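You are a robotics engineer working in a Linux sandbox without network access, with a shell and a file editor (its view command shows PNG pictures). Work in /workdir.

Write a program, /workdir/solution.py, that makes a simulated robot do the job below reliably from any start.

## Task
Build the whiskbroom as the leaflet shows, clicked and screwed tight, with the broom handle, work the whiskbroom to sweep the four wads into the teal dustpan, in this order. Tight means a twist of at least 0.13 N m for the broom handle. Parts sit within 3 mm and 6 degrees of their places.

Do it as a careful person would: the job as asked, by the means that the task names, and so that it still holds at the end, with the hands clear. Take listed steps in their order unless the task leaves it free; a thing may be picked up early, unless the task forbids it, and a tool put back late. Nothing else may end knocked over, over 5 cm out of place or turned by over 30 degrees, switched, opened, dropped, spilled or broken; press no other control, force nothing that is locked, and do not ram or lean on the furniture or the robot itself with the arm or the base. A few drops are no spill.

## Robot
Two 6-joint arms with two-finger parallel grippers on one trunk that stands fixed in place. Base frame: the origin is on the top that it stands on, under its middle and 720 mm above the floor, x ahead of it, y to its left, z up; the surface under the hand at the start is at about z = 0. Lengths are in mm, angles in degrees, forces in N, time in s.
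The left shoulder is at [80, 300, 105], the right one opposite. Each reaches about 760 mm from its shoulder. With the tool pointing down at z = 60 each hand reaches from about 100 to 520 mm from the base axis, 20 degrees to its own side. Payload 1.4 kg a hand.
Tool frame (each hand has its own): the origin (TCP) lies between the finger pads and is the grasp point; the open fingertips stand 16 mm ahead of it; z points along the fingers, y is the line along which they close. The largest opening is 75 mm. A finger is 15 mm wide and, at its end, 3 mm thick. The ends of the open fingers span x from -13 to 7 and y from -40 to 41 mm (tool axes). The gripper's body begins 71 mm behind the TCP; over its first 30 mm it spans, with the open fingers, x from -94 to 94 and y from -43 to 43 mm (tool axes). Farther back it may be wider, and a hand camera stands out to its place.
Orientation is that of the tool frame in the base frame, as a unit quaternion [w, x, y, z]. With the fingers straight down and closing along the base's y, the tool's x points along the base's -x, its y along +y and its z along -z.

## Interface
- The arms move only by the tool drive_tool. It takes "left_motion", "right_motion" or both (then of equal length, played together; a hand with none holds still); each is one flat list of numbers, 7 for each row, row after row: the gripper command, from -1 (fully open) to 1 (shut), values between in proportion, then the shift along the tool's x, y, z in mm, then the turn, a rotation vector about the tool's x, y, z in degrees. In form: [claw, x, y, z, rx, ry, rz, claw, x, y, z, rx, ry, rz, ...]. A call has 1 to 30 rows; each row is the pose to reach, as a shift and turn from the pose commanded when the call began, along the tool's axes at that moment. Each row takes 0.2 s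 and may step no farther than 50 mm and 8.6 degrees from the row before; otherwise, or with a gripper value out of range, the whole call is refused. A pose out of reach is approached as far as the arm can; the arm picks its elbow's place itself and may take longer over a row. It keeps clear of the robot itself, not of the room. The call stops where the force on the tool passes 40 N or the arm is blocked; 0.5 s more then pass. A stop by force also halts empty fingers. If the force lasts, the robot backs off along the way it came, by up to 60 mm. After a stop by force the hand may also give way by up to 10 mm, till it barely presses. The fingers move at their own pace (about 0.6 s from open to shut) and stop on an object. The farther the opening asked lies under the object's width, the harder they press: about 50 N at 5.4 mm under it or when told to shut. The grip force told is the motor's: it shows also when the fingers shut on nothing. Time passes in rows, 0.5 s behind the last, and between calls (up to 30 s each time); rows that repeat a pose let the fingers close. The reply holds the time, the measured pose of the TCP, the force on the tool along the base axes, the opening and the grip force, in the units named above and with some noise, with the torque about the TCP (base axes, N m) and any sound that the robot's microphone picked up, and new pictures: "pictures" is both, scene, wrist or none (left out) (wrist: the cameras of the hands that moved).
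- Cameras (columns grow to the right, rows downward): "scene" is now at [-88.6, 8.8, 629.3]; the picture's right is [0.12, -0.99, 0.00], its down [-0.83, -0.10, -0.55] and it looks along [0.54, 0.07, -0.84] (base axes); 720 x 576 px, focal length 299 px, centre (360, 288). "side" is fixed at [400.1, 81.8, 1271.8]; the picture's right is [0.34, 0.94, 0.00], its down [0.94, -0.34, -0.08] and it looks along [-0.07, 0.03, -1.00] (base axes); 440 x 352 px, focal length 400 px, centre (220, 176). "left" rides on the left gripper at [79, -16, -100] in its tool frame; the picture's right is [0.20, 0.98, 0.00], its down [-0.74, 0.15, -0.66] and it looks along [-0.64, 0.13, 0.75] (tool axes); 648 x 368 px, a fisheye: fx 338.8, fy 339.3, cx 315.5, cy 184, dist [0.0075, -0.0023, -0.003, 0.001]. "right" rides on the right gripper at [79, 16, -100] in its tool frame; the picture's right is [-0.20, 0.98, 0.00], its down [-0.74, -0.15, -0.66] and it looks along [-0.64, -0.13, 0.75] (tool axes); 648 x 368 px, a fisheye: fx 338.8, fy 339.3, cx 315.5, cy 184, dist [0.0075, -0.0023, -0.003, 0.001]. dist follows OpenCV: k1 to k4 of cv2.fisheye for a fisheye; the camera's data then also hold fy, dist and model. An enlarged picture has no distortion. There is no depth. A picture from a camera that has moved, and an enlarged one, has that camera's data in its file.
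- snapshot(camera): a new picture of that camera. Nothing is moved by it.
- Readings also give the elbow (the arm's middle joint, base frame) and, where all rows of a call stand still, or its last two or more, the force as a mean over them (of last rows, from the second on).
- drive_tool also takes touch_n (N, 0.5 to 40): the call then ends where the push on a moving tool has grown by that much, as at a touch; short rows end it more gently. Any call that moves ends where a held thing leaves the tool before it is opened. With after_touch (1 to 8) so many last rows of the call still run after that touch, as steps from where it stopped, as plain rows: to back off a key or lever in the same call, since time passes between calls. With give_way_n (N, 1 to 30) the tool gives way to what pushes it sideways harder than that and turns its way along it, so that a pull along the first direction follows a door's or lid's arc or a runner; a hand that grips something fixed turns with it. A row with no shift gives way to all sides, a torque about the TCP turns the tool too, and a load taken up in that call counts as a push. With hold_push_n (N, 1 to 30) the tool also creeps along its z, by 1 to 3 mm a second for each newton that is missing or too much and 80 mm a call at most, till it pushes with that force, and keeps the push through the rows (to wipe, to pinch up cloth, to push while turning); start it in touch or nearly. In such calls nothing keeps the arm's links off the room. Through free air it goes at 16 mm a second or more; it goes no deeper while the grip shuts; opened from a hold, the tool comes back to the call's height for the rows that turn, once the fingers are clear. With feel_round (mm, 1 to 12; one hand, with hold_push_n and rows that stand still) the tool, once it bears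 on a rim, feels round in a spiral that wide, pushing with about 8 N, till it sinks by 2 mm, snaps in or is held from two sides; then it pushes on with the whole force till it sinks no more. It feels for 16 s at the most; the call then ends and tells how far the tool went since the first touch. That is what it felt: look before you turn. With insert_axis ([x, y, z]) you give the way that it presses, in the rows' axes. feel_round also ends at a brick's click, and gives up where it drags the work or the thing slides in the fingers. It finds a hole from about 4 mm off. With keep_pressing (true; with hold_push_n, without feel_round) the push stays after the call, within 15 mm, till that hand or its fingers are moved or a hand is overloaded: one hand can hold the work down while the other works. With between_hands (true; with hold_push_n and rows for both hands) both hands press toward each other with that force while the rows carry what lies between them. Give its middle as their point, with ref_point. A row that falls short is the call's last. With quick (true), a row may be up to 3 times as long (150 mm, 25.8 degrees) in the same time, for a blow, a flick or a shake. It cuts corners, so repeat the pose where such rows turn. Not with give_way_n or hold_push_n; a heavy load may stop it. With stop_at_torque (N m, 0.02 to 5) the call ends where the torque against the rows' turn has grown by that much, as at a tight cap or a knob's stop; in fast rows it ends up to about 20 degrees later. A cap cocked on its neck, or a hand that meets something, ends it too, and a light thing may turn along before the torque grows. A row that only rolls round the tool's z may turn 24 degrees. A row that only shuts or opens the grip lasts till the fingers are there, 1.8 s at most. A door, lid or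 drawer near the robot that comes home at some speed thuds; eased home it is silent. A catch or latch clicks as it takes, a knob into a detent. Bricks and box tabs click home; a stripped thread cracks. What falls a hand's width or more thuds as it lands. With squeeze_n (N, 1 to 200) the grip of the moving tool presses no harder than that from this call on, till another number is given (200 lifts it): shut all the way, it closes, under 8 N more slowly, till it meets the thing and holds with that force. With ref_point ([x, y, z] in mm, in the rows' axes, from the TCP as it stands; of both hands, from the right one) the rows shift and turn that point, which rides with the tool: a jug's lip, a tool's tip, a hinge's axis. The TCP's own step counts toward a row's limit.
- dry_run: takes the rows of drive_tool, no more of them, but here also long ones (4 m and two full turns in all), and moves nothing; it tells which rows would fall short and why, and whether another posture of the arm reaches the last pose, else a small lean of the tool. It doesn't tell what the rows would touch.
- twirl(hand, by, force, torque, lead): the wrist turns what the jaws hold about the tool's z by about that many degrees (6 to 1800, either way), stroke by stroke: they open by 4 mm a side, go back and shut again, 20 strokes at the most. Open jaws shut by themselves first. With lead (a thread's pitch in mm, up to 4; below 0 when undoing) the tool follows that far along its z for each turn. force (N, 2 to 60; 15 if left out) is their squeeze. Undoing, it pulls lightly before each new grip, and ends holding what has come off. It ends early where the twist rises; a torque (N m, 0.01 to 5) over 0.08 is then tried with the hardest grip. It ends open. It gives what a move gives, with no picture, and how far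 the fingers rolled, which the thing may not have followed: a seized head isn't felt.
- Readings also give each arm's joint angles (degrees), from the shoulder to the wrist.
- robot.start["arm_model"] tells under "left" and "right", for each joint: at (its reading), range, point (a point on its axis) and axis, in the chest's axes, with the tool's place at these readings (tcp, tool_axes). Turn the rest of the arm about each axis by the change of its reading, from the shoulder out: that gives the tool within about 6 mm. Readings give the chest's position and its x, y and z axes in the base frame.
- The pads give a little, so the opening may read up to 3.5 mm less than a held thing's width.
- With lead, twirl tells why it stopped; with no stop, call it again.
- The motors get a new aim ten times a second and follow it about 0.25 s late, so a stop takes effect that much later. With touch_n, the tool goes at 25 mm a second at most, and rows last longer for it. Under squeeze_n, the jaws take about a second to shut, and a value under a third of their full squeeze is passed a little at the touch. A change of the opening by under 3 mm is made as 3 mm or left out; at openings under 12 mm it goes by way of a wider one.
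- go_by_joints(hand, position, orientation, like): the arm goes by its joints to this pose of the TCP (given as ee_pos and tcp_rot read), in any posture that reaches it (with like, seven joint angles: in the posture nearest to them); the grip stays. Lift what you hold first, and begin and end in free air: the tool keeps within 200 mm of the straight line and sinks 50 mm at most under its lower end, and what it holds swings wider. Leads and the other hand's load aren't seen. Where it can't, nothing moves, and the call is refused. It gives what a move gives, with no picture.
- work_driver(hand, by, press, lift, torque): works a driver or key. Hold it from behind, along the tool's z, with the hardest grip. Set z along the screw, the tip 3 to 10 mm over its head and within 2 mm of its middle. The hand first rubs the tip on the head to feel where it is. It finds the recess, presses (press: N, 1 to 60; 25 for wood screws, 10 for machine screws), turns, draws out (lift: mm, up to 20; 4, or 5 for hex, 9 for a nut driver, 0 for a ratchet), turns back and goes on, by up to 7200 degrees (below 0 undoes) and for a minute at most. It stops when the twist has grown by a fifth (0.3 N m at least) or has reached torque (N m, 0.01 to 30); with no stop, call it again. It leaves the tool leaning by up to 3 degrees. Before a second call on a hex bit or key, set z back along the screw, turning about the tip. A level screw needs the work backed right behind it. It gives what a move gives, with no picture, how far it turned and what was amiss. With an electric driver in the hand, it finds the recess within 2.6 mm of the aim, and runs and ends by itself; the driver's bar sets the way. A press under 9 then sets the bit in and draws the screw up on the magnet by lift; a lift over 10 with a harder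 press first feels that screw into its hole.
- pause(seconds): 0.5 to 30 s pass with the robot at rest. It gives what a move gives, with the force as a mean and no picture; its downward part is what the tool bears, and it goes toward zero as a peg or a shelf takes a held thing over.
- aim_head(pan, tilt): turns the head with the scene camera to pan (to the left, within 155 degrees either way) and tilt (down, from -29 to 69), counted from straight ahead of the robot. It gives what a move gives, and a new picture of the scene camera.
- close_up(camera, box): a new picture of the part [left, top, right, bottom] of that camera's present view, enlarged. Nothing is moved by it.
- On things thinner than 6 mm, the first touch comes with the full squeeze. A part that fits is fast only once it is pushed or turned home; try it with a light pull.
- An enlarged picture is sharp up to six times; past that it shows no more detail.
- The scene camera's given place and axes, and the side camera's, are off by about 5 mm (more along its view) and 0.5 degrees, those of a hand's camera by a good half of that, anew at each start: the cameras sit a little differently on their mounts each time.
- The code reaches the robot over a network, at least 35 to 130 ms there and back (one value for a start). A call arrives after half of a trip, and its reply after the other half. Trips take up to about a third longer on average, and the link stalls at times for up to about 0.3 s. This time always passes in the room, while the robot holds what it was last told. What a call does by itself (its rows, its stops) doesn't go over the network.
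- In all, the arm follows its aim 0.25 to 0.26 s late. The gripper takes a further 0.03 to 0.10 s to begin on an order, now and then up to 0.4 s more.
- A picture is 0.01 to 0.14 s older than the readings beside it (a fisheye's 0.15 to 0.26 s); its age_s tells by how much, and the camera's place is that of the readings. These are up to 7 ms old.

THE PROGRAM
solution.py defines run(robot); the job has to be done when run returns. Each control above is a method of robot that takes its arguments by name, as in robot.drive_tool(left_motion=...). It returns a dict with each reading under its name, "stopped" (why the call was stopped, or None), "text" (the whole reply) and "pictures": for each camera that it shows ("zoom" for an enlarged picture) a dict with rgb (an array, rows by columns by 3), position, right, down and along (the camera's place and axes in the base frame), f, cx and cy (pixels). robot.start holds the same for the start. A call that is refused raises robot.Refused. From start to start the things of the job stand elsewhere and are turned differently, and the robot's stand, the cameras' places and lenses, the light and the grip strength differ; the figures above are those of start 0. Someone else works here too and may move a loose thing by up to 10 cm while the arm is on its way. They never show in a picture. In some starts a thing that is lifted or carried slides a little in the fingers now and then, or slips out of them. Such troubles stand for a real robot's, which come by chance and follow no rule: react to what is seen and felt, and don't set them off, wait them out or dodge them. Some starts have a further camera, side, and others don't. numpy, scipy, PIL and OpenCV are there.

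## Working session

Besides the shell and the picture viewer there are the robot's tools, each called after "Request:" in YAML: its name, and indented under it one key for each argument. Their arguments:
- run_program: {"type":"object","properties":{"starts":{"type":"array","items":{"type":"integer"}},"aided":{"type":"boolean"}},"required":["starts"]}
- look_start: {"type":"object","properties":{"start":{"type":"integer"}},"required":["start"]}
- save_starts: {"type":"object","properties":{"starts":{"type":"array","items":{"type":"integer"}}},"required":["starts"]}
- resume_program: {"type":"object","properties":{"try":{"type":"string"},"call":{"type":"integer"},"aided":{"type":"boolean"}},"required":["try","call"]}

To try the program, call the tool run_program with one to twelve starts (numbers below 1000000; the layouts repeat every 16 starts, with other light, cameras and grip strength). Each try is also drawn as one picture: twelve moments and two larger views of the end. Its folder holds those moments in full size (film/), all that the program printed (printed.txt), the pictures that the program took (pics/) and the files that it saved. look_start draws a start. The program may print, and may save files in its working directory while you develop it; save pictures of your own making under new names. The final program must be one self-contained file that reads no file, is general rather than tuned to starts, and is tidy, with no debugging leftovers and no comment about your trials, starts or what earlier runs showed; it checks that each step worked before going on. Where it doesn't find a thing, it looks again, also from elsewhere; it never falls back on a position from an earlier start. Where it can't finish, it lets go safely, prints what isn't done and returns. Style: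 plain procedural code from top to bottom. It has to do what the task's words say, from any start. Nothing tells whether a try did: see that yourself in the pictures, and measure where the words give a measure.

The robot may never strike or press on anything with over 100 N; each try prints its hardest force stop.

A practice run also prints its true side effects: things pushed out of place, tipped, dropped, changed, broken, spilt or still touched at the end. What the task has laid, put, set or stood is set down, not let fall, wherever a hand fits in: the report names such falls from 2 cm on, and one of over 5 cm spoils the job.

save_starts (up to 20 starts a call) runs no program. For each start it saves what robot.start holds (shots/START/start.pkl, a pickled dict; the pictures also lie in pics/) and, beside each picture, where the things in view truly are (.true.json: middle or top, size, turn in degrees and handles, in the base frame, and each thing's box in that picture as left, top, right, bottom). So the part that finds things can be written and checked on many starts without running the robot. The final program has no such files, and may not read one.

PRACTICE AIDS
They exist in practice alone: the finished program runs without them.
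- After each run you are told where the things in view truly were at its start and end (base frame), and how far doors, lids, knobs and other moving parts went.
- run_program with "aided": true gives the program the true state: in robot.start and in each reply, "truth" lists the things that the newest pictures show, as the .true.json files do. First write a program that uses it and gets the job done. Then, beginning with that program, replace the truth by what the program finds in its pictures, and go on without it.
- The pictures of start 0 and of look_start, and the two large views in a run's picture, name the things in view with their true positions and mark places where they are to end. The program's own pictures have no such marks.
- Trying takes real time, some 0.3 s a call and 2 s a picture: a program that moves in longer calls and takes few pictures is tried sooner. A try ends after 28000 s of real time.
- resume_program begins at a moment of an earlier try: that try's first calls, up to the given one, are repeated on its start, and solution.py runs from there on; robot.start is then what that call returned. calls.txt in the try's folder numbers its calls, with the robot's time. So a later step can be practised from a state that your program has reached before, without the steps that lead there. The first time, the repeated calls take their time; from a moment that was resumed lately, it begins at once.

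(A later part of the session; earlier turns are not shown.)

```bash
cd /workdir && cat src/70_fetch.py
```

```text
# ---------------------------------------------------------------- fetching parts


def study_from_here(hand, target, radius):
    """A picture of a place; a wide one from the same spot tells where exactly the camera is."""
    recalibrate(hand)
    view, wide = take_picture(hand, target, radius), take_picture(hand)
    if fix_on_kit(wide):
        view["camera"] = wide["camera"]
    return view


def study(hand, target, radius, distance, toward=None, **options):
    go_to_look(hand, target, radius, distance, toward, **options)
    return study_from_here(hand, target, radius)


def direction_of(view, target):
    return unit(target - view["camera"][:3, 3])


def inspect(hand, name):
    """Look closely at a part from two sides, or more if it fits badly; tells whether it is near where it was last seen."""
    radius, views, fit = PARTS[name]["radius"], [], 0
    for side in (-45, 45, 0, 100, -100):
        middle = middle_of(name, pose_of(name))
        toward = carry(turn_z(heading(middle - true_links(hand, PARKED[hand])[0][:3, 3]) + side), (1, 0, -1))
        try:
            views.append(study(hand, middle, radius + 20, 130 + 1.3 * radius, toward, but=[name],
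                               apart=[direction_of(view, middle) for view in views]))
        except NoView:
            continue
        if len(views) > 1:
            pose, fit = best_pose(name, views, middle, [world["things"].pop(name)["pose"]])
            if fit < 0.45:
                return False
            put_part(name, pose)
            if len(views) == 4 or fit > 0.66 and length(middle_of(name, pose) - middle) < 15:
                break
    if fit < 0.5:
        del world["things"][name]
    return fit >= 0.5


def search(name):
    """Find a part anew, first near where it was last seen and then all over the table."""
    world["things"].pop(name, None)
    world["in holder"].discard(name)
    last = world["last seen"][name]
    areas = [(x, y) for x in (-200, 0) for y in (-350, -120, 120, 350)]
    areas.sort(key=lambda area: length(area - last[:2]))
    for centre, radius in [(last[:2], 140), (last[:2], 250)] + [(area, 180) for area in areas]:
        hand = "left" if centre[1] > 0 else "right"
        park(OTHER[hand])
        put_thing("parts' space", [drum((radius, 0), (radius, 80))], shift(*centre, 0))
        world["searches"] += 1
        views = []
        for around in (-110, 0, 110):
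            toward = carry(turn_z(around + wrap(37 * world["searches"], 90)), (0.45, 0, -1))
            try:
                views.append(study(hand, (*centre, 12), radius, 170 + 0.6 * radius, toward, slack=15))
            except NoView:
                continue
        del world["things"]["parts' space"]
        if len(views) > 1:
            find_parts([name], views, centre, radius)
        if name in world["things"]:
            return
    raise Trouble(f"the {name} was not found")


def last_look(hand, name):
    """The small motion that brings a part from where it was seen to where it shows now; None if it is gone."""
    pose = pose_of(name)
    middle = middle_of(name, pose)
    views = [take_picture(hand, middle, PARTS[name]["radius"] + 15)]
    doubt = np.array([1.5, 1.5, 0.7, 0.2, 0.2, 1])
    motion, share = fit_edges(views, {name: pose}, shift(middle), doubt, 3)
    moved = climb(name, patches(name, views, middle), pose, [0, 1])[1]
    other, other_share = fit_edges(views, {name: moved}, shift(middle), doubt, 3)
    if other_share > share + 0.17:
        motion, share = other @ moved @ inverse(pose), other_share
    return motion if share > 0.25 and length(carry(motion, middle) - middle) < 6 else None


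def take(hand, name, tool, width, pinch=False):
    """Close the fingers on a part at a pose of the tool, after a last look at it; a pinch may turn out narrower."""
    world["tried"].append(tool)
    set_jaws(hand, width + SPARE_WIDTH)
    travel(hand, joints_along(hand, [backed(tool)])[0])
    rest(hand)
    arms[hand]["taken from"] = [] if name in world["in holder"] else [pose_of(name)]
    world["in holder"].discard(name)
    motion = last_look(hand, name)
    if motion is None:
        raise Trouble(f"the {name} is not where it was seen")
    pose, tool = motion @ pose_of(name), motion @ tool
    glide(hand, backed(tool, 8), 6)
    settle(hand, backed(tool, 8), tool, np.zeros(3), 1.2)
    set_jaws(hand, 0)
    gripped = opening(hand)
    slack = 7 if name == "dustpan" else 4
    if not (5 if pinch else width - 1 - slack) <= gripped <= width - 1 + slack:
        set_jaws(hand, width + SPARE_WIDTH)
        glide(hand, backed(tool))
        raise Trouble(f"the fingers missed the {name}: they shut to {gripped} mm")
    arms[hand]["gripped"], arms[hand]["troubles"] = gripped, 0
    off_middle = carry(inverse(tool_now(hand)), tool[:3, 3])[1]
    hold(hand, name, shift(-off_middle * tool[:3, 1]) @ pose)


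def tool_for(hand, pose):
    """The tool's pose that brings the held part to a pose."""
    return pose @ inverse(arms[hand]["held"][1])


def release(hand, pose):
    """Open the fingers on a part that rests at a pose and take the hand away."""
    name, tool = held(hand)[0], tool_now(hand)
    let_go(hand, opening(hand) + SPARE_WIDTH, pose)
    on_stick = name in ("handle", "sleeve", "cap", "broom") and pose[2, 2] > 0.9 and tool[2, 3] > 150
    glide(hand, tool @ shift(0, 0, -35) if on_stick else backed(tool), 6)


def set_down(hand, pose):
    """Stand the held part at a pose and take the hand away."""
    travel(hand, joints_along(hand, [shift(0, 0, 18) @ tool_for(hand, pose)])[0])
    rest(hand)
    check_hold(hand, [take_picture(hand, middle_of(*held(hand)), PARTS[held(hand)[0]]["radius"] + 10)])
    tool = tool_for(hand, pose)
    glide(hand, shift(0, 0, 5) @ tool, 4)
    glide(hand, shift(0, 0, -0.7) @ tool, 1.5)
    release(hand, pose)


def put_aside(hand):
    """Set the held part down at a free place or where it was taken from, tipped up a little if the grip needs that."""
    name = held(hand)[0]
    near_floor, in_air = clearance_test(hand, FLOORS), clearance_test(hand)
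    around = hand_balls(opening(hand) + SPARE_WIDTH)
    floors = [planes for floor in FLOORS for planes in world["things"][floor]["planes"]]
    rests = [place["pose"] @ twin for place in spare_stations(name) for twin in world["grips"][name]["twins"]]
    for tip, pose in [(0, pose) for pose in rests + arms[hand]["taken from"]] + [(tip, pose) for tip in (12, 24, 36) for pose in rests]:
        if tip:
            axis = unit(np.cross(UP, tool_for(hand, pose)[:3, 2]))
            middle = shift(middle_of(name, pose))
            pose = middle @ turn(tip * axis) @ inverse(middle) @ pose
            pose = shift(0, 0, -height_over_ground(name, pose)) @ pose
        tool = tool_for(hand, pose)
        if (gaps(floors, carry(tool, around[:, :3])) - around[:, 3]).min() > -0.5:
            joints = [joints_for(hand, step, 3) for step in (tool, shift(0, 0, 18) @ tool, backed(tool))]
            if all(step is not None for step in joints) and min(near_floor(joints[0]), in_air(joints[1])) > 5:
                return set_down(hand, pose)
    raise Trouble(f"no place was found to put the {name} down")


def held(hand):
    return arms[hand]["held"][0], held_pose(hand)


def check_hold(hand, views):
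    """Measure how the part sits in the fingers; if it fits badly where it was, try where it may have slid."""
    name, pose = held(hand)
    tool = tool_now(hand)

    def fit(start):
        motion, share = fit_edges(views, {name: start}, tool, np.array([3, 1, 3, 1, 5, 1.0]), 5)
        return (share + colour_match(name, views, motion @ start)) / 2, motion @ start

    score, fitted = fit(pose)
    if length(fitted[:3, 3] - pose[:3, 3]) > 2.5:
        score, fitted = fit(fitted)
    if score < 0.95 * arms[hand].get("best score", 1):
        slides = [shift(x, 0, z) @ turn_y(tip) for x in (-7, 0, 7) for z in (-3, 4, 11) for tip in range(-20, 21, 4)]
        small = patches(name, views, middle_of(name, pose))
        seeds = sorted((tool @ slide @ inverse(tool) @ pose for slide in slides), key=lambda seed: -colour_score(name, small, seed))
        other_score, other = max((fit(seed) for seed in seeds[:8]), key=lambda result: result[0])
        if other_score > score + 0.06:
            score, fitted = fit(other)
    arms[hand]["best score"] = max(score, arms[hand].get("best score", 0))
    hold(hand, name, fitted)
    return score


def look_before_taking(hand, name):
    if name not in world["in holder"] and not inspect(hand, name):
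        raise Trouble(f"the {name} is not where it was seen")


def pick_out(name):
    """Pinch a part that lies too tight for a proper grip and put it down at a free place."""
    for hand in sorted(SIDE, key=lambda hand: -SIDE[hand] * middle_of(name, pose_of(name))[1]):
        park(OTHER[hand])
        if plan_pinch(hand, name) is None:
            continue
        look_before_taking(hand, name)
        pinch = plan_pinch(hand, name)
        if pinch is not None:
            take(hand, name, *pinch, pinch=True)
            world["hand"], arms[hand]["troubles"] = hand, 1
            hold(hand, name, swung(held_pose(hand), tool_now(hand)))
            glide(hand, shift(0, 0, 45) @ tool_now(hand), 4)
            return put_aside(hand)
    del world["things"][name]
    raise Trouble(f"neither hand found a way to take the {name}")


def choose_hand(name, goal):
    """The nearer hand, unless the other one does better; a hand that watches the slots stays there if it can."""
    near = "left" if middle_of(name, pose_of(name))[1] > 0 else "right"
    far, easy = OTHER[near], 7.5 if name in TUFTS else 1000
    if name in TUFTS and arms[far]["watching"] and effort(near, name, goal) < easy:
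        return near
    park(far)
    near_effort = effort(near, name, goal)
    if near_effort < easy:
        return near
    park(near)
    if effort(far, name, goal) < near_effort:
        return far
    if near_effort < np.inf:
        return near
    if name in world["in holder"]:
        raise Trouble(f"neither hand found a way to take the {name}")
    pick_out(name)
    raise Trouble(f"the {name} had to be moved to a free place first")


def fetch(hand, name, goal):
    """Take a part so that it can be brought to its station."""
    for _ in range(4):
        look_before_taking(hand, name)
        here = lifting_station(name)
        tool, width, pose, at_goal, _ = plan_move(hand, name, here, goal)
        if at_goal:
            put_part(name, pose_of(name) @ inverse(pose) @ goal["pose"])
        take(hand, name, tool, width)
        glide(hand, here["moves"][0] @ tool_now(hand), 6)
        if at_goal:
            return
        set_down(hand, pose)
    raise Trouble(f"the {name} could not be taken the right way")


# ---------------------------------------------------------------- fitting parts


def post_watcher(hand, joint, radius):
    """Bring the other hand's camera to where it sees the work from the side and is out of the way."""
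    name, tool = held(hand)[0], tool_now(hand)
    staying = hand == "left" and name in TUFTS
    body = carry(tool, block((-120, 120), (-65, 65), (-200, -20))["corners"])
    put_thing("work space", [block((-250, 60), (-140, 140), (0, 330)) if staying else drum((60, 0), (60, 330)),
                             solid(np.vstack([body, body - (JOINTS[name][1] + 10) * UP]))])
    across = heading(tool[:3, 2]) + 90 * SIDE[hand]
    sight = carry(turn_z(across if hand == "left" else min(across, -35)), (1, 0, -0.35))
    try:
        study(OTHER[hand], joint, radius, 260 if staying else 210, sight, slack=15, but=world["built"])
    finally:
        del world["things"]["work space"]
    arms[OTHER[hand]]["watching"] = True


def look_at_broom(hand, point, radius):
    """A picture of the broom round a point; it corrects the arm's idea of where the broom stands.

    One edge of the thin stud is easily taken for the other, so a poor fit is tried from both sides as well.
    """
    view = take_picture(hand, point, radius)

    def fit(aside):
        start = shift(aside * unit(np.cross(UP, direction_of(view, point))))
        built = {name: start @ pose_of(name) for name in world["built"]}
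        motion, share = fit_edges([view], built, shift(point), np.array([1.5, 1.5, 1.5, 0.4, 0.4, 0.4]), 3)
        return share - 0.2 * bool(aside), share, motion @ start

    fits = [fit(0)]
    if fits[0][0] < 0.6 and "shoulder" in world["built"]:
        fits += [fit(aside) for aside in (-4, 4, -8, 8)]
    _, view["share"], motion = max(fits, key=lambda result: result[0])
    if view["share"] > 0.25:
        view["camera"] = inverse(motion) @ view["camera"]
        arms[hand]["calibration"][:3] -= carry(motion, point) - point
    return view


def watch_joint(hand, joint, radius):
    """Measure with both cameras where the held part is over the broom."""
    views = [look_at_broom(side, joint, radius) for side in (hand, OTHER[hand])]
    check_hold(hand, views)
    name, pose = held(hand)
    if name == "cap":
        hold(hand, name, fit_edges(views, {name: pose}, pose, np.array([0.2, 0.2, 0.2, 0.2, 0.2, 10]), 1.5)[0] @ pose)


def bearing(hand, tool, point, force):
    """The joint aims with which the tool, touching at a pose, bears straight down at a point."""
    joints = joints_along(hand, [shift(0, 0, -0.12 * force) @ tool])[0]
    return np.clip(joints + lead_for(hand, joints, point, -force * UP), JOINT_RANGE[:, 0] + 1, JOINT_RANGE[:, 1] - 1)


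def push(hand, tool, point, force):
    """Bear down on a point and ease off again; tells whether something snapped home."""
    shares = (0, 0.25, 0.5, 0.75, 0.9, 1, 1, 1, 1, 0.6, 0.3, 0)
    play(hand, [bearing(hand, tool, point, force * share) for share in shares])
    return "snap" in world["heard"] or "click" in world["heard"]


def lower(hand, pose, way, lead, step):
    """Take the held part straight down from a pose, with the joints' lead that brought it there."""
    depths = np.r_[np.linspace(0, way, int(abs(way) / step) + 2)[1:], way]
    play(hand, list(aims_along(hand, [tool_for(hand, shift(0, 0, -depth) @ pose) for depth in depths]) + lead))


def enter(hand, seat, entry, radius, least):
    """Bring the held part's underside onto what takes it, by least mm or more, and give the joints' lead.

    entry is the way from their first meeting to the seat. A tuft is lined up above its neighbours' heads.
    After a miss, the aim makes up for the side to which the part drifted.
    """
    name = arms[hand]["held"][0]
    rim = shift(0, 0, entry) @ seat
    hover = 16 if name in TUFTS else 2.5
    travel(hand, joints_along(hand, [tool_for(hand, shift(0, 0, hover + 8) @ rim)])[0])
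    look = carry(rim, (0, 0, radius / 3))
    if not arms[OTHER[hand]]["watching"]:
        post_watcher(hand, look, radius)
    rest(hand)
    watch_joint(hand, look, radius)
    glide(hand, tool_for(hand, shift(0, 0, hover + 6.5) @ rim), 4)
    lead, aside, within = None, np.zeros(2), 1.2 if name in TUFTS + ["shoulder"] else 0.7
    for attempt in range(7):
        over = shift(*aside, hover) @ rim
        lead = settle(hand, tool_for(hand, shift(0, 0, 6.5) @ over), tool_for(hand, over), arms[hand]["held"][1][:3, 3],
                      0.5, shake=1, lead=lead)
        watch_joint(hand, look, radius)
        off = change_between(over, held_pose(hand))
        if length(off[:2]) < within + 0.1 * attempt and abs(off[5]) < 2.5 + attempt:
            lower(hand, over, hover + 6.5, lead, 2)
            if name in TUFTS:
                watch_joint(hand, look, radius)
            off = change_between(rim, held_pose(hand))
            if off[2] < -least and length(off[:2]) < 3.5:
                return lead
            aside = np.clip(aside - 0.5 * off[:2], -within, within)
            lower(hand, held_pose(hand), off[2] - hover - 6.5, lead, 4)
    raise Trouble(f"the {name} did not go on")


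# ---------------------------------------------------------------- building the broom

# For each part: the height of its seat, the way that it goes in to get there, how far it must go
# in without a push, the size of the view on the joint, and the pushes with which it snaps home.
JOINTS = {**{name: (16.7, 84.3, 4, 76, (17, 24, 30)) for name in TUFTS},
          "shoulder": (101, 12.7, 4, 90, (20, 26, 32)),
          "collar": (155, 22, 4, 35, ()),
          "handle": (167.5, 9.5, 3.3, 45, ()),
          "sleeve": (227.3, 55.2, 3.5, 45, ()),
          "cap": (274.7, 7.8, 2, 30, (12, 17, 24))}
SLOT_OF = dict(zip(TUFTS, (2, 1, 0, 3, 4, 5)))
ORDER = TUFTS + ["shoulder", "collar", "handle", "sleeve", "cap"]
TUFT_DROP = 18
LEAST_TWIST = 0.17


def holder_of(name):
    return next((hand for hand in SIDE if arms[hand].get("held", [None])[0] == name), None)


def seat_of(name):
    return shift(0, SLOTS[SLOT_OF[name]] if name in TUFTS else 0, JOINTS[name][0])


def seat_station(name):
    if name in TUFTS:
        return station(shift(0, 0, TUFT_DROP) @ seat_of(name), shift(0, 0, 92), weak=np.inf)
    above = shift(0, 0, JOINTS[name][1] + 11)
    wobbles = [above @ seat_of(name) @ turn(3 * axis) @ inverse(seat_of(name)) for axis in [*np.eye(3), *-np.eye(3)]]
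    turns = {"handle": [turn_z(-30), turn_z(-60), turn_z(-90)], "cap": wobbles}
    return station(seat_of(name), above, *turns.get(name, ()), weak=3, steepest=60 if name == "cap" else 180)


def put_on(name):
    """Fetch a part and let it down on the broom as far as it goes without a push."""
    height, entry, least, radius, _ = JOINTS[name]
    if holder_of(name) is None:
        if name not in world["things"]:
            search(name)
        world["hand"] = choose_hand(name, seat_station(name))
        fetch(world["hand"], name, seat_station(name))
    hand, seat = world["hand"], seat_of(name)
    lead = enter(hand, seat, entry, radius, least)
    world["heard"], world["grip"] = "", shift(0, 0, -height) @ tool_for(hand, seat)
    if name != "handle":
        lower(hand, shift(0, 0, entry - 6.5) @ seat, entry - 6.5 - TUFT_DROP * (name in TUFTS), lead, 5 if name in TUFTS else 3)
    if name in TUFTS and held_pose(hand)[2, 3] > height + TUFT_DROP + 5:
        raise Trouble(f"the {name} stuck on its way down")
    world["put on"] = name


def height_seen(hand, name, pose, radius):
    """How high a part that is about at a pose on the broom truly sits, or None if it is not there."""
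    view = look_at_broom(hand, pose[:3, 3] + 2.5 * UP if name == "handle" else middle_of(name, pose), radius)
    motion, share = fit_edges([view], {name: pose}, pose, np.array([0.3, 0.3, 3, 0.5, 0.5, 0.01]), 2.5)
    return (motion @ pose)[2, 3] if share > 0.3 else None


def check_seat(hand, name, seat, within):
    """Make sure by looking that a part that has been let go sits on its seat; else it is to be fetched anew."""
    radius = JOINTS[name][3]
    seen = height_seen(OTHER[hand], name, seat, radius) if arms[OTHER[hand]]["watching"] else None
    for side in (-1, 1):
        if seen is None or abs(seen - seat[2, 3]) > within:
            go_to_look(hand, middle_of(name, seat), radius, 170, (1, 0.5 * side, -0.6), but=[name])
            seen = height_seen(hand, name, seat, radius)
    if seen is None or abs(seen - seat[2, 3]) > within:
        world["put on"] = None
        raise Trouble(f"the {name} does not sit home")


def press_tuft(hand, name, seat):
    """Let a tuft go in its slot and press it home with the shut fingertips."""
    if holder_of(name):
        let_go(hand, opening(hand) + 10, seat)
        glide(hand, shift(0, 0, 20) @ tool_now(hand), 6)
    if hand == "right":
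        park("left")
    set_jaws(hand, 0)
    if opening(hand) > 3:
        raise Trouble(f"the fingers caught on the {name}")
    head, tip = carry(seat, (0, 0, 97)), np.array([5, 0, 15.5])
    clearance, options = clearance_test(hand, [name]), []
    for toward in range(-90, 91, 15):
        for lean in range(12, 50, 6):
            top = leaning(head, toward, lean) @ shift(-tip)
            joints = joints_for(hand, shift(0, 0, 22) @ top, 3)
            if joints is not None and clearance(joints) > 8:
                room = joint_room(joints + lead_for(hand, joints, head, -24 * UP))
                options.append((np.abs(joints - read_joints(hand)).max() / 25 + lean / 15 + max(0, 3 - room), toward, top))
    if not options:
        raise Trouble(f"the {hand} hand found no way to press the {name}")
    top = min(options, key=lambda option: option[0])[2]
    for _ in range(2):
        travel(hand, joints_along(hand, [shift(0, 0, 22) @ top])[0])
        glide(hand, shift(0, 0, 10) @ top, 5)
        settle(hand, shift(0, 0, 10) @ top, shift(0, 0, 3) @ top, tip, 1.5)
        snapped = any(push(hand, top, head, force) for force in JOINTS[name][4])
        glide(hand, shift(0, 0, 30) @ top, 6)
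        if snapped:
            return
    check_seat(hand, name, seat, 0.6)


def snap_on(hand, name, seat):
    """Push a part home until it clicks; a weak grip is first changed for a firm one."""
    if holder_of(name) and arms[hand]["gripped"] < 15:
        release(hand, shift(0, 0, max(0, held_pose(hand)[2, 3] - seat[2, 3])) @ seat)
    if not holder_of(name):
        park(OTHER[hand])
        here = station(pose_of(name), shift(0, 0, JOINTS[name][1] + 11), weak=np.inf, steepest=55)
        take(hand, name, *plan_move(hand, name, here, here)[:2])
    if not any(push(hand, tool_for(hand, seat), seat[:3, 3], force) for force in JOINTS[name][4]):
        world["put on"] = None
        raise Trouble(f"the {name} did not click")
    release(hand, seat)


def slide_on(hand, name, seat):
    """Bring a loose fit to rest on its seat."""
    if holder_of(name):
        push(hand, tool_for(hand, seat), seat[:3, 3], 6)
        release(hand, seat)
    check_seat(hand, name, seat, 2.5)


def stroke_ends(hand, grip):
    """The angles round the stud between which the hand can carry its grip with room to spare."""
    clearance = clearance_test(hand, ("shoulder", "collar", "handle"), 41)

    def farthest(angles):
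        for angle, beyond in zip(angles, angles[1:]):
            joints = joints_for(hand, turn_z(beyond) @ grip)
            if joints is None or ease(joints) < 7 or clearance(joints) < 8:
                return angle
        return angles[-1]

    return max(farthest(range(-45, 45, 5)), -25), min(farthest(range(-45, -135, -5)), -65)


def screw_on(hand, name, seat):
    """Turn the handle down its stud, stroke by stroke with the whole hand going round it, until it is tight."""
    park(OTHER[hand])
    grip = world["grip"]
    if holder_of(name):
        height = held_pose(hand)[2, 3]
        note_release(hand, held_pose(hand))
    else:
        height = pose_of(name)[2, 3]
        set_jaws(hand, 39)
        travel(hand, joints_along(hand, [shift(0, 0, height) @ grip @ shift(0, 0, -35)])[0])
        glide(hand, shift(0, 0, height) @ grip, 5)
        set_jaws(hand, 0, 40)
    begin_at, end_at = stroke_ends(hand, shift(0, 0, height) @ grip)
    angle, twists, tight, unseen = 0, world.setdefault("twists", []), 0, 0
    for _ in range(2400 // (begin_at - end_at)):
        angles = np.r_[np.linspace(angle, end_at, (angle - end_at) // 4 + 2), end_at]
        poses = [shift(0, 0, height + (a - angle) * 1.5 / 360) @ turn_z(a) @ grip for a in angles]
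        follow(hand, poses, np.array([bearing(hand, pose, height * UP, 3.5) - joints_for(hand, pose, 0.8) for pose in poses]))
        twists.append(world["reading"][hand + "_moment"][2])
        set_jaws(hand, 39)
        seen = height_seen(hand, name, shift(0, 0, max(height - 0.4, seat[2, 3])), 28)
        height, unseen = (height, unseen + 1) if seen is None else (seen, 0)
        put_part(name, shift(0, 0, height))
        tight += twists[-1] > np.percentile(twists, 30) + LEAST_TWIST and height < seat[2, 3] + 2
        angle = begin_at if tight < 2 else (begin_at + end_at) // 2
        angles = np.r_[np.linspace(end_at, angle, (angle - end_at) // 7 + 2), angle]
        follow(hand, [shift(0, 0, height) @ turn_z(a) @ grip for a in angles])
        if tight == 2 or unseen == 2:
            break
        set_jaws(hand, 0, 40)
    set_jaws(hand, 39)
    glide(hand, tool_now(hand) @ shift(0, 0, -35), 6)
    if tight < 2:
        if not inspect(hand, name) or length(pose_of(name)[:2, 3]) > 10:
            world["put on"] = None
        raise Trouble("the handle did not get tight")
    put_part(name, seat)


def add_part(name):
    """Fetch a part, put it on the broom and make it fast."""
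    if world["put on"] != name:
        put_on(name)
    fasten = press_tuft if name in TUFTS else screw_on if name == "handle" else snap_on if JOINTS[name][4] else slide_on
    fasten(world["hand"], name, seat_of(name))
    world["built"].append(name)
```

```bash
cd /workdir && cat src/55_grip.py src/90_run.py
```

```text
# ---------------------------------------------------------------- choosing a grip


def hand_balls(width):
    finger = FINGER_SKIN + (0, width / 2, 0)
    return np.vstack([HAND_BALLS, balls(finger, 0), balls(finger * (1, -1, 1), 0)])


def grips(name, twins, firm, weak=(), axis=np.eye(4)):
    """The ways to hold a part, firm ones and such as only carry it, and the turns that leave it looking the same.

    Each kind is the height on the axis that is gripped, how far along the pads that is,
    the width there, the headings from which it may be taken, and a cost.
    """
    solids = placed_planes(PARTS[name]["shape"], np.eye(4))
    options = []
    for kind in [*firm, *weak]:
        height, depth, width, headings, cost = kind
        around = hand_balls(width + 3)
        for toward in headings:
            for lean in range(-132, 133, 3):
                tool = axis @ leaning((0, 0, height), toward, lean) @ shift(0, 0, -depth)
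                if (gaps(solids, carry(tool, around[:, :3])) - 1.2 * around[:, 3]).min() > 0:
                    options.append((tool, width, cost + abs(lean) / 40, kind in weak))
    return {**dict(zip(("tools", "widths", "costs", "weak"), map(np.array, zip(*options)))), "twins": np.array(twins)}


def tipped(name, tool):
    """The tool's pose for setting a squat part down on the edge of its foot, from where it falls upright."""
    excess = angle_between(tool[:3, 2], -UP) - (45 if tool[2, 0] < 0 else 28)
    pose = turn(min(excess, 42) * (excess > 10) * unit(np.cross(UP, tool[:3, 2])))
    return shift(0, 0, -carry(pose, PARTS[name]["shape"][0]["corners"])[:, 2].min()) @ pose @ tool


def all_grips():
    half, round_ = [np.eye(4), turn_z(180)], [turn_z(yaw) for yaw in range(0, 360, 10)]

    def flipped(height):
        return round_ + [shift(0, 0, height) @ turn_x(180) @ twin for twin in round_]

    sides = ((24.4, [0]), (18, [90]))
    tuft = grips(TUFTS[0], half, [(92, depth, *side, cost) for side in sides for depth, cost in ((9, 0), (12, 2))],
                 [(60, 11, 21, [0], 4)])
    cap = grips("cap", half, [(10.6, 9, 25, range(0, 180, 10), 0), (6, 10, 25, range(0, 180, 10), 0)])
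    cap["tipped"] = np.array([tipped("cap", tool) for tool in cap["tools"]])
    return {"shoulder": grips("shoulder", half, [(34, 6, 30, [90], 0)], [(68, depth, 10, range(0, 180, 15), cost) for depth, cost in ((7, 3), (11.5, 6))]),
            "collar": grips("collar", flipped(12), [(10.6, 9, 29, [0], 0), (6, 9, 29, [0], 0), (8, 12, 29, [0], 2)]),
            "handle": grips("handle", round_, [(48, 6, 21, [0], 0), (48, 10, 21, [0], 2)]),
            "sleeve": grips("sleeve", flipped(47), [(24, 6, 25.5, [0], 0), (38, 6, 25.5, [0], 0.5), (24, 10, 25.5, [0], 2)]),
            "cap": cap,
            "broom": grips("broom", half, [(170, 6, 21, range(-10, 11, 5), 0)]),
            "dustpan": grips("dustpan", half[:1], [(way, 6, 26, range(0, 360, 10), way / 20) for way in (22, 40, 60)], axis=PAN_HANDLE),
            **{name: tuft for name in TUFTS}}


FLOORS = ("table", "mat", "holders")
SPARE_WIDTH = 15


def backed(tool, way=35):
    """The pose from which the tool comes to a grip."""
    return shift(way * unit(UP - tool[:3, 2])) @ tool


def station(pose, *moves, weak=0.0, steepest=180, tools="tools"):
    """A place for a part, with the motions that the hand must be able to make with it there.

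    weak is what a weak grip costs there, steepest the lean beyond which the tool pushes badly,
    and tools tells whether the part may be tipped.
    """
    return {"pose": pose, "moves": moves or (shift(0, 0, 40),), "weak": weak, "steepest": steepest, "tools": tools}


def is_like(tools, tool):
    return (np.abs(tools - tool) < (0.3, 0.3, 0.3, 15)).all((-2, -1))


def hopeful_costs(hand, name, place):
    """What each grip on each twin of the part costs at a station, as far as reach and the ground tell."""
    ways = world["grips"][name]
    tools = place["pose"] @ ways["twins"][:, None] @ ways[place["tools"]]
    joints = rough_joints(hand, tools)
    room = ease(joints)
    ok = room > 2.5
    for move in place["moves"]:
        room[ok] = np.minimum(room[ok], ease(rough_joints(hand, move @ tools[ok])))
        ok = room > 2.5
    half = np.broadcast_to(ways["widths"], ok.shape)[ok][:, None, None] / 2 + SPARE_WIDTH / 2
    corners = np.array([(x, side * y, z, 0, side) for side in (-1, 1) for x, y, z in ((6.5, 3, 15.5), (-6.5, 3, 15.5), (-94, 25, -51))]
                       + [(*carry(camera_mount(hand, arms[hand]["calibration"]), (0, 0, -10)), 21, 0)])
    points = corners[:, :3] + half * np.outer(corners[:, 4], (0, 1, 0))
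    points = points @ tools[ok][:, :3, :3].transpose(0, 2, 1) + tools[ok][:, None, :3, 3]
    floors = [planes for floor in FLOORS for planes in world["things"][floor]["planes"]]
    heights = gaps(floors, points.reshape(-1, 3)).reshape(-1, len(corners)) - corners[:, 3]
    costs = np.full(ok.shape, np.inf)
    costs[ok] = np.where(heights.min(1) > 0, 2 / (heights.min(1).clip(0) + 0.5) + 20 / room[ok] + 12 / (heights[:, 2:].min(1, initial=99, where=corners[2:, 2] < 0).clip(0) + 2)
                         + 10 * np.abs(tools[ok][:, 2, 1]) + np.abs(joints[ok][:, 4] - 90) / 30, np.inf)
    leans = np.degrees(np.arccos(-tools[..., 2, 2].clip(-1, 1)))
    for tool in place.get("tried", ()):
        costs += 3 * is_like(tools, tool)
    return costs + np.where(ways["weak"], place["weak"], 0) + (leans - place["steepest"]).clip(0) / 1.5


def crowding(hand, name, place, tool, width):
    """What it costs that other things are near when the tool grips the part at a station."""
    clearance = clearance_test(hand, (name,) + FLOORS[:2], width + SPARE_WIDTH)
    gap = 10.0
    for pose in [tool, backed(tool), backed(tool, 15)] + [move @ tool for move in place["moves"]]:
        joints = joints_for(hand, pose)
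        gap = min(gap, -1 if joints is None else clearance(joints))
        if gap < 1:
            return np.inf
    return 10 / gap - 1


def spare_stations(name):
    """Free places where a part can be put down to be taken in another way."""
    part = PARTS[name]
    spots = [] if name == "dustpan" else [(-125, -40, MAT_TOP), (-125, 50, MAT_TOP)]
    if name == "broom":
        spots = [(x, y, MAT_TOP * (y < 300)) for x, y in ((-125, -10), (-150, -10), (-125, -60), (-200, 500))]
    points = skin(part["shape"], 12)
    others = all_solids((name,) + FLOORS)
    places = []
    for rest in part["rests"]:
        upright = rest[2, 2] > 0.99
        if upright and name in TUFTS + ["broom"]:
            continue
        round_ = upright and len(world["grips"][name]["twins"]) > 2
        for spot in spots:
            for yaw in range(0, 1 if round_ else 180 if upright else 360, 10 if upright else 30):
                pose = shift(spot) @ turn_z(yaw) @ rest
                if gaps(others, carry(pose, points)).min() > 15:
                    places.append(station(pose, tools="tipped" if upright and name == "cap" else "tools"))
    return places


def plan_move(hand, name, here, goal):
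    """Choose how to take a part and where to bring it: to the goal, or to where it can be taken better.

    Gives the tool's pose for the grip, the width gripped, the part's new pose, whether that is the goal,
    and the cost of the whole way.
    """
    ways = world["grips"][name]
    places = [here, goal]
    costs = np.array([hopeful_costs(hand, name, place) for place in places]) + ways["costs"] / 2
    best, checked, spares = costs.min(1), set(), None
    for _ in range(3000):
        to_go, take_up = [best[1]], []
        for _ in range(3 * (len(places) > 2)):
            take_up.append(np.where(at_rest, best[2:] + to_go[-1], np.inf))
            to_go.append((best[2:] + take_up[-1].min(1)[:, None]).min(0) + 8)
        totals = best[0] + np.array(to_go)
        if totals.min() > 22 and spares is None:
            spares = spare_stations(name)
            places += spares
            at_rest = np.array([np.isclose(ways[place["tools"]], ways["tools"]).all((1, 2)) for place in spares])
            costs = np.array([*costs, *(hopeful_costs(hand, name, place) + ways["costs"] / 2 for place in spares)])
            best = costs.min(1)
            continue
        if totals.min() == np.inf:
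            break
        regrips, grip = np.unravel_index(totals.argmin(), totals.shape)
        chain = [(0, grip)]
        for later in take_up[:regrips][::-1]:
            via = (best[2:, grip] + later.min(1)).argmin()
            chain += [(via + 2, grip), (via + 2, later[via].argmin())]
            grip = chain[-1][1]
        chain = [(i, costs[i, :, grip].argmin(), grip) for i, grip in chain + [(1, grip)]]
        tools = [places[i]["pose"] @ ways["twins"][twin] @ ways[places[i]["tools"]][grip] for i, twin, grip in chain]
        if checked.issuperset(chain):
            return tools[0], ways["widths"][chain[0][2]], tools[1] @ inverse(tools[0]) @ here["pose"], regrips == 0, totals.min()
        for (i, twin, grip), tool in zip(chain, tools):
            if (i, twin, grip) not in checked:
                checked.add((i, twin, grip))
                costs[i, twin, grip] += crowding(hand, name, places[i], tool, ways["widths"][grip])
                best[i, grip] = costs[i, :, grip].min()
    raise Trouble(f"the {hand} hand found no way to take the {name}")


def lifting_station(name):
    """The station where a part is now; grips that were tried there before cost more."""
    return {**station(pose_of(name), shift(0, 0, 100 if name == "broom" else 45)), "tried": world["tried"]}


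def effort(hand, name, goal):
    """What it would cost a hand to bring a part to its station; infinite if it cannot."""
    try:
        return plan_move(hand, name, lifting_station(name), goal)[-1]
    except Trouble:
        return np.inf


PINCH_POINT = shift(0, 0, 10)


def pinches(hand, name):
    """Ways to pinch a lying part anywhere along it, also askew: the cost, the tool's pose and the width between the fingers."""
    pose, own = pose_of(name), skin(PARTS[name]["shape"], 4)
    points, top = carry(pose, own), own[:, 2].max()
    floors = [planes for floor in FLOORS[:2] for planes in world["things"][floor]["planes"]]
    for height, skew, back, lean, roll in product(np.linspace(6, top - 5, int(top / 18) + 1), range(-45, 46, 15), (0, 180),
                                                  range(-48, 61, 12), (-15, 0, 15)):
        tool = leaning(carry(pose, (0, 0, height)), heading(pose[:3, 2]) + skew + back, lean) @ turn_x(roll) @ inverse(PINCH_POINT)
        if ease(rough_joints(hand, tool)) < 2:
            continue
        x, y, z = carry(inverse(tool), points).T
        between = y[(z < 17) & (x < 9) & (x > 0.91 * z - 23)]
        width = np.ptp(between)
        tool = tool @ shift(0, between.min() + width / 2, 0)
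        around = hand_balls(width + SPARE_WIDTH)
        sunk = max(0, 1 - (gaps(floors, carry(tool, around[:, :3])) - around[:, 3]).min())
        if sunk < 5 and width + SPARE_WIDTH < 75:
            yield abs(skew) / 15 + abs(height - top / 2) / 30 + abs(roll) / 10 + sunk, shift(0, 0, sunk) @ tool, width


def swung(pose, tool):
    """Where a part ends up when the fingers shut on it askew and swing it square to themselves."""
    pinched = inverse(tool @ PINCH_POINT) @ pose
    axis, square = pinched[:3, 2], pinched[:3, 2] * (1, 0, 1)
    pinched = turn(angle_between(axis, square) * unit(np.cross(axis, square))) @ pinched
    return tool @ PINCH_POINT @ shift(0, -pinched[1, 3], 0) @ pinched


def plan_pinch(hand, name):
    """The tool's pose and the width for the best pinch that leaves room for the hand and the part, or None."""
    here, best, best_cost = lifting_station(name), None, np.inf
    own, others = skin(PARTS[name]["shape"], 9), all_solids((name,) + FLOORS[:2])
    for cost, tool, width in sorted(pinches(hand, name), key=lambda pinch: pinch[0]):
        cost += 3 * sum(is_like(tool, tried) for tried in here["tried"])
        points = carry(swung(here["pose"], tool), own)
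        if cost < best_cost and min(gaps(others, points + height * UP).min() for height in (0, 45)) > -2:
            cost += crowding(hand, name, here, tool, width)
            if cost < best_cost:
                best, best_cost = (tool, width), cost
    return best


# ---------------------------------------------------------------- the job


def get_clear(hand):
    """After a trouble, note what has slipped from the fingers and take the hand out of tight places."""
    arm = arms[hand]
    rest(hand)
    arm["watching"] = False
    if "held" in arm:
        name, pose = held(hand)
        if opening(hand) < arm["gripped"] - 4:
            note_release(hand, pose)
            del world["things"][name]
            world["put on"] = None
        elif name == world["put on"]:
            release(hand, pose)
        elif length(pose[:2, 3]) < 90:
            clear = sum(JOINTS[name][:2]) + 24 if name in JOINTS else 115
            glide(hand, shift(0, 0, max(0, clear - pose[2, 3])) @ tool_now(hand), 4)
    elif arm["claw"] > 0.9 and opening(hand) > 3:
        set_jaws(hand, opening(hand) + 20)
        glide(hand, tool_now(hand) @ shift(0, 0, -35), 6)
    if clearance_test(hand)(read_joints(hand)) < 3 and "held" not in arm:
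        glide(hand, backed(tool_now(hand)), 6)


def recover():
    """Park the empty hands; a part that gives trouble twice in one grip is put down to be taken anew."""
    for hand in SIDE:
        get_clear(hand)
        recalibrate(hand)
    for hand in sorted(SIDE, key=lambda hand: "held" in arms[hand]):
        if "held" in arms[hand]:
            arms[hand]["troubles"] += 1
            if arms[hand]["troubles"] % 2 == 0:
                put_aside(hand)
        if "held" not in arms[hand]:
            park(hand)


def persist(step, *arguments):
    """Try a step again after troubles."""
    for attempt in range(14):
        try:
            if attempt:
                recover()
            return step(*arguments)
        except SETBACKS as trouble:
            print(trouble)
    raise Trouble("giving up after fourteen attempts")


def withdraw():
    """Put down whatever is still held and park both arms."""
    for hand in SIDE:
        for _ in range(2):
            try:
                get_clear(hand)
                if "held" in arms[hand]:
                    put_aside(hand)
                park(hand)
                break
            except SETBACKS as trouble:
                print(trouble)


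def finish_broom():
    """From here on the built parts count as one thing that stands in the jig."""
    for name in world["built"]:
        del world["things"][name]
    put_part("broom", BROOM_IN_JIG)
    world["in holder"].add("broom")
    world["built"], world["put on"] = [], None


def get_ready():
    """Calibrate both arms on the kit and find the loose parts."""
    rise()
    persist(find_kit, "left")
    persist(park, "left")
    persist(find_kit, "right")
    persist(find_loose_parts)
    for name in LOOSE:
        if name not in world["things"]:
            persist(search, name)


def run(robot):
    begin(robot)
    undone = ["fitting the " + name for name in ORDER] + ["sweeping"]
    try:
        get_ready()
        for name in ORDER:
            persist(add_part, name)
            undone.pop(0)
        finish_broom()
        persist(sweep_wads)
        undone.pop(0)
    except SETBACKS as trouble:
        print(trouble)
    withdraw()
    print("Not done: " + ", ".join(undone) if undone else "The broom is built and all four wads are in the dustpan.")
```

```bash
cd /workdir && cat src/45_parts.py
```

```text
# ---------------------------------------------------------------- finding parts

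# Bounds on the three tones of each colour.
COLOURS = {"teal": ((-3, -0.35, -2.5), (-0.28, 0.12, 1)),
           "orange": ((0.25, 0.49, -1.3), (0.52, 1.0, 0.8)),
           "brown": ((0.15, 0.44, -1.8), (0.6, 1.1, 0.9)),
           "black": ((-0.25, -0.25, -4), (0.3, 0.32, -0.62)),
           "slate": ((-0.14, -0.14, -1.8), (0.16, 0.18, -0.18)),
           "white": ((-0.08, -0.09, 0.12), (0.15, 0.16, 2)),
           "amber": ((0.37, 0.5, -1.3), (0.72, 1.1, 0.9)),
           "red": ((0.66, -0.2, -1.6), (1.6, 0.32, 0.9)),
           "purple": ((0.1, -1.0, -1.6), (0.6, -0.28, 0.9)),
           "green": ((-1.1, 0.24, -1.6), (-0.3, 0.9, 0.9)),
           "wood": ((0.1, 0.2, -2.5), (0.6, 1.1, 1.2))}
WARM = {"orange", "brown", "amber"}
GROUND = ("table", "mat", "room", "wall", "leaflet")


def learn_grey(hand, views):
    """Note how the mat looks to the hand's camera."""
    points = np.mgrid[-200:20:10, -120:120:10, MAT_TOP:MAT_TOP + 1].reshape(3, -1).T
    samples = [np.zeros((0, 3))]
    for view in views:
        pixels = project(view, points)
        seen = in_picture(view, pixels) & ~hidden(all_solids(UNSEEN) + own_gripper(view), view["camera"][:3, 3], points)
        samples.append(sample(view["rgb"], pixels[seen]))
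    arms[hand]["grey"] = np.log(np.median(np.vstack(samples), 0) + 4)


def likeness(view, colour, points):
    """From -1 to 1, how much the picture has this colour where it shows the points; 0 outside it."""
    pixels = project(view, points)
    low, high = COLOURS[colour]
    seen = sample(tones(view), pixels)
    return np.clip((np.minimum(seen - low, high - seen) / (0.05, 0.07, 0.2)).min(-1), -1, 1) * in_picture(view, pixels)


def screens_in(view, but):
    """The solids of all things and of both hands, by name."""
    solids = {name: thing["planes"] for name, thing in world["things"].items() if name not in UNSEEN}
    return {name: planes for name, planes in {**solids, **view["hands"]}.items() if name not in but}


def evidence(view, name, colour, points):
    """How much the picture speaks for a part at the points, given that known things may be in the way."""
    values = likeness(view, colour, points)
    eye = view["camera"][:3, 3]
    beyond = eye + unit(points - eye) * (np.linalg.norm(points - eye, axis=1)[:, None] + 400)
    for other, planes in screens_in(view, GROUND + (name,)).items():
        alike = (WARM if colour in WARM else {colour}) & set(
            PARTS[other]["colours"] if other in PARTS else ["black", "slate"] * (other in SIDE))
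        doubtful = np.flatnonzero(values != 0 if alike else values < 0)
        values[doubtful[hidden(planes, eye, beyond[doubtful])]] = 0
    return values


def ground_level(points):
    """The height of the table, the mat or a holder under points."""
    flat = np.asarray(points)[..., :2]
    tops = [(body["corners"].min(0), body["corners"].max(0)) for body in [MAT] + HOLDER_BLOCKS]
    return np.max([high[2] * ((flat > low[:2]) & (flat < high[:2])).all(-1) for low, high in tops], 0)


def middle_of(name, pose):
    return carry(pose, PARTS[name]["centre"])


def likely_places(name, views, centre, radius):
    """A few places on the table or the mat round a centre where the pictures agree on the part's colour."""
    part = PARTS[name]
    grid = np.moveaxis(np.mgrid[-radius:radius:6, -radius:radius:6], 0, -1) + np.asarray(centre[:2], float)
    flat = grid.reshape(-1, 2)
    votes = np.zeros(len(flat))
    for height in {round(carry(rest, part["centre"])[2] / 8) * 8 for rest in part["rests"]}:
        points = np.c_[flat, ground_level(flat) + height]
        some = np.flatnonzero(sum(likeness(view, part["colours"][0], points) > 0 for view in views) >= min(2, len(views)))
        some = some[gaps(all_solids(UNSEEN + (name, "table", "mat")), points[some]) > 0]
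        votes[some] = np.maximum(votes[some], sum(evidence(view, name, part["colours"][0], points[some]) for view in views))
    votes = cv2.GaussianBlur(votes.reshape(grid.shape[:2]), (0, 0), part["radius"] / 20).ravel()
    places = []
    least = max(0.2, votes.max() / 4)
    while len(places) < 4 and votes.max() > least:
        places.append(flat[votes.argmax()])
        votes[np.linalg.norm(flat - places[-1], axis=1) < max(20, part["radius"] / 2)] = 0
    return places


def patches(name, views, centre):
    """Small pictures of the evidence for a part round a place, all to the same scale."""
    part = PARTS[name]
    out = []
    for view in views:
        eye = view["camera"][:3, 3]
        far = length(centre - eye)
        patch = {"camera": frame(eye, centre - eye, view["camera"][:3, 0]), "centre": np.array([40.0, 40.0]),
                 "f": 40 * far / (1.3 * part["radius"] + 10)}
        points = eye + far * rays_through(patch, np.mgrid[0:80, 0:80].T.reshape(-1, 2))
        maps = {colour: evidence(view, name, colour, points).reshape(80, 80) for colour in set(part["colours"])}
        patch["maps"] = np.array([np.zeros((80, 80))] + [maps[colour] for colour in part["colours"]])
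        if max(values.max() for values in maps.values()) > 0:
            out.append(patch)
    return out


def silhouette(name, patch, pose):
    """Which of the part's solids, counted from 1, each pixel of a patch shows."""
    labels = np.zeros((80, 80), np.uint8)
    for i, body in enumerate(PARTS[name]["shape"]):
        corners = np.clip(project(patch, carry(pose, body["corners"])), -999, 999) * 16
        cv2.fillConvexPoly(labels, cv2.convexHull(corners.astype(np.int32)), i + 1, shift=4)
    return labels


def colour_score(name, small, pose):
    return sum(np.take_along_axis(patch["maps"], silhouette(name, patch, pose)[None], 0).sum() for patch in small)


def colour_match(name, views, pose):
    """From 0 to 1, how well the part's outline at a pose matches the blots of its colour."""
    match, either = 0.0, 30.0
    for patch in patches(name, views, middle_of(name, pose)):
        labels = silhouette(name, patch, pose)
        inside = np.take_along_axis(patch["maps"], labels[None], 0)
        around = patch["maps"].max(0)[(cv2.dilate(labels, np.ones((9, 9))) > 0) & (labels == 0)]
        match, either = match + inside.clip(0).sum(), either + np.abs(inside).sum() + around.sum()
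    return match / either


def climb(name, small, pose, axes):
    """Shift and turn a pose along some of the six axes for as long as the colours fit better."""
    part = PARTS[name]
    best = colour_score(name, small, pose)
    for step in (0.24, 0.12, 0.06, 0.03, 0.015):
        better = True
        while better:
            better = False
            for change in np.vstack([np.eye(6)[axes], -np.eye(6)[axes]]) * np.repeat([part["radius"], 80], 3) * step:
                trial = nudged(pose @ shift(part["centre"]), change) @ shift(-part["centre"])
                score = colour_score(name, small, trial)
                if score > best + 0.5:
                    pose, best, better = trial, score, True
    return best, pose


def ring_lines(eye):
    """The inner and the outer outline of the cap's ring as seen from an eye in the cap's frame."""
    core = carry(RING, circle(6, 0))
    across = 1.75 * unit(np.cross(np.roll(core, 1, 0) - np.roll(core, -1, 0), eye - core))
    return np.vstack([outline(core + across), outline(core - across)])


def visible_lines(name, pose, eye):
    """The outline and the sharp edges that a part at a pose turns toward the eye, and which of them bound bristles."""
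    eye = carry(inverse(pose), eye)
    lines, bristly = [PARTS[name]["lines"]], [False]
    for body, colour in zip(PARTS[name]["shape"], PARTS[name]["colours"]):
        edges = body["edges"]
        facing = ((eye - edges[:, :1]) * body["faces"]).sum(2) > 0
        sharp = (body["faces"][:, 0] * body["faces"][:, 1]).sum(1) < 0.65
        if colour == "brown":
            edges = edges[(facing[:, 0] != facing[:, 1]) & (np.abs(edges[:, 0, 2] - edges[:, 1, 2]) > 20)]
            leftward = np.cross(eye - edges[:, 0], edges[:, 1] - edges[:, 0])
            inside_left = (leftward * (body["corners"].mean(0) - edges[:, 0])).sum(1) > 0
            lines.append(np.where(inside_left[:, None, None], edges, edges[:, ::-1]))
        else:
            lines.append(ring_lines(eye) if "ring" in body else edges[(facing[:, 0] != facing[:, 1]) | (facing[:, 0] & sharp)])
        bristly.append(colour == "brown")
    return carry(pose, np.vstack(lines)), np.repeat(bristly, [len(some) for some in lines])


def fit_edges(views, poses, about, doubt, reach, close=0.5):
    """Move parts, given as poses by name, together until their edges lie on those in the pictures.

    doubt is how far they may be off along and round the axes of the pose about, and reach
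    how far to search. Gives the motion and the share of the expected edges that were found that close.
    """
    def motion(change):
        return about @ nudged(np.eye(4), change) @ inverse(about)

    change = np.zeros(6)
    scales = [view["f"] / length(about[:3, 3] - view["camera"][:3, 3]) for view in views]
    for span in (reach, reach / 2, 2.4 * close, 1.4 * close):
        moved = {name: motion(change) @ pose for name, pose in poses.items()}
        own = [placed_planes([body], pose)[0] for name, pose in moved.items() for body in PARTS[name]["shape"] if "ring" not in body]
        finds = []
        for view, scale in zip(views, scales):
            lines, bristly = map(np.concatenate, zip(*(visible_lines(*part, view["camera"][:3, 3]) for part in moved.items())))
            screens = own + sum(screens_in(view, poses).values(), [])
            finds.append(find_edges(view, lines, screens, max(2.0, span * scale), together=span > 2.4 * close, bristly=bristly))
        count = sum(len(find[0]) for find in finds)
        if count < 8:
            return np.eye(4), 0.0
        back, noise = inverse(motion(change)), 0.3 * math.sqrt(1 + count / 20)

        def misfit(x):
            return np.concatenate([((project(view, carry(motion(change + x) @ back, points)) - pixels) * across).sum(1)
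                                   / scale / noise for view, scale, (points, pixels, across, _) in zip(views, scales, finds)])

        step, error, _ = robust_fit(misfit, 6, span / 2.5 / noise, lambda x: (change + x) / doubt)
        change = change + step
    return motion(change), (np.abs(error) * noise < close).sum() / sum(find[3] for find in finds)


def refit(name, views, pose):
    """Fit a resting part to its edges; one that stands nearly upright is taken to stand straight."""
    centre, radius = PARTS[name]["centre"], PARTS[name]["radius"]
    close = max(0.5, radius / 110)
    motion, share = fit_edges(views, {name: pose}, shift(carry(pose, centre)), np.array([9, 9, 4, 6, 6, 12.0]), 6 * close, close)
    pose = motion @ pose
    if angle_between(pose[:3, 2], UP) < max(80 / radius, 2.5):
        pose = frame(carry(pose, centre), UP, pose[:3, 0]) @ shift(-centre)
        pose[2, 3] *= name != "dustpan"
        doubt = np.array([3, 3, 0.1 if name == "dustpan" else 2, 0.1, 0.1, 8])
        motion, share = fit_edges(views, {name: pose}, shift(carry(pose, centre)), doubt, 3 * close, close)
        pose = motion @ pose
    return pose, share


def height_over_ground(name, pose):
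    corners = carry(pose, np.vstack([body["corners"] for body in PARTS[name]["shape"]]))
    return (corners[:, 2] - ground_level(corners)).min()


def best_pose(name, views, place, guesses=()):
    """The pose of a part that rests near a place, however it is turned, and how well that fits from 0 to 1."""
    part = PARTS[name]
    foot = np.r_[place[:2], ground_level(place)]
    small = patches(name, views, carry(guesses[0] if guesses else shift(foot) @ part["rests"][-1], part["centre"]))
    starts = [*guesses]
    for rest in part["rests"]:
        seeds = [shift(foot) @ turn_z(yaw) @ rest for yaw in range(0, 360, 20)]
        seeds.sort(key=lambda seed: -colour_score(name, small, seed))
        trials = sorted((climb(name, small, seed, [0, 1, 5]) for seed in seeds[:4]), key=lambda trial: -trial[0])
        starts += [start for _, pose in trials[:2] for start in (pose, climb(name, small, pose, list(range(6)))[1])]
    most = max([1] + [colour_score(name, small, start) for start in starts])

    def judged(start):
        pose, share = refit(name, views, start)
        floating = np.clip((abs(height_over_ground(name, pose)) - 2) / 25, 0, 0.4)
        if any(length(middle_of(name, pose) - middle_of(name, guess)) < 3 for guess in guesses):
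            floating = 0
        return share - floating + colour_score(name, small, pose) / most, share - floating, pose

    results = sorted(map(judged, starts), key=lambda result: -result[0])
    if name == "cap":
        results += [judged(pose @ turn_z(spin)) for _, _, pose in results[:2] for spin in range(0, 180, 15)]
    _, share, pose = max(results, key=lambda result: result[0])
    sunk = -height_over_ground(name, pose)
    return shift(0, 0, sunk * (0 < sunk < 4)) @ pose, (share + colour_match(name, views, pose)) / 2


def find_parts(names, views, centre, radius):
    """Note where the pictures show these parts; of parts with one colour, the best fits are taken first."""
    for name in names:
        world["things"].pop(name, None)
    for colour in COLOURS:
        results = []
        for name in [name for name in names if PARTS[name]["colours"][0] == colour]:
            tried = []
            for place in likely_places(name, views, centre, radius):
                if all(length(place - other) > PARTS[name]["radius"] for other in tried):
                    pose, fit = best_pose(name, views, place)
                    results.append((fit, name, pose))
                    tried += [middle_of(name, pose)[:2]] * int(fit > 0.6)
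        taken = {}
        for fit, name, pose in sorted(results, key=lambda result: -result[0]):
            if fit > 0.45 and name not in taken and all(length(middle_of(name, pose) - other) > 15 for other in taken.values()):
                taken[name] = middle_of(name, pose)
                put_part(name, pose)


def find_leaflet(views):
    """Find the leaflet, which leans back behind the jig, by its white margin against the table."""
    along = np.arange(-200, 201, 25)
    paper = [(0.72 * z, y, z) for z in (3, 15) for y in along] + [(0.72 * z, y, z) for z in (20, 35, 50) for y in (-205, 205)]
    beside = [(x, y, 0) for x in (-3, -18) for y in along] + [(0.72 * z, y, z) for z in (20, 35, 50) for y in (-216, 216)]
    signs = np.repeat([1, -1], [len(paper), len(beside)])
    chance = np.random.default_rng(0)
    mean, spread = np.array([100, -200, 0.0]), np.array([35, 50, 4.0])
    for count in (3000, 500, 300, 300):
        trials = mean + spread * chance.normal(size=(count, 3))
        points = np.array([carry(shift(x, y, 0) @ turn_z(yaw), paper + beside) for x, y, yaw in trials])
        scores = sum(likeness(view, "white", points).clip(0) @ signs for view in views)
        best = trials[np.argsort(-scores)[:12]]
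        mean, spread = best.mean(0), 1.5 * best.std(0) + (0.5, 2, 0.2)
    if scores.max() > 40:
        put_thing("leaflet", LEAFLET, shift(*mean[:2], 0) @ turn_z(mean[2]))
        world["things"].pop("leaflet's space", None)


def find_wall(views):
    """Move the wall on the right out to a little short of where the pictures show the table top to end."""
    ys = np.arange(-400, -640, -4)
    points = carry(pose_of("room"), [(x, y, 0) for y in ys for x in range(250, 451, 20)])
    wood = sum(evidence(view, "wall", "wood", points) for view in views).reshape(len(ys), -1).sum(1)
    put_thing("wall", WALL, pose_of("room") @ shift(0, min(NEAREST_WALL, ys[np.cumsum(wood).argmax()] + 28), 0))
```

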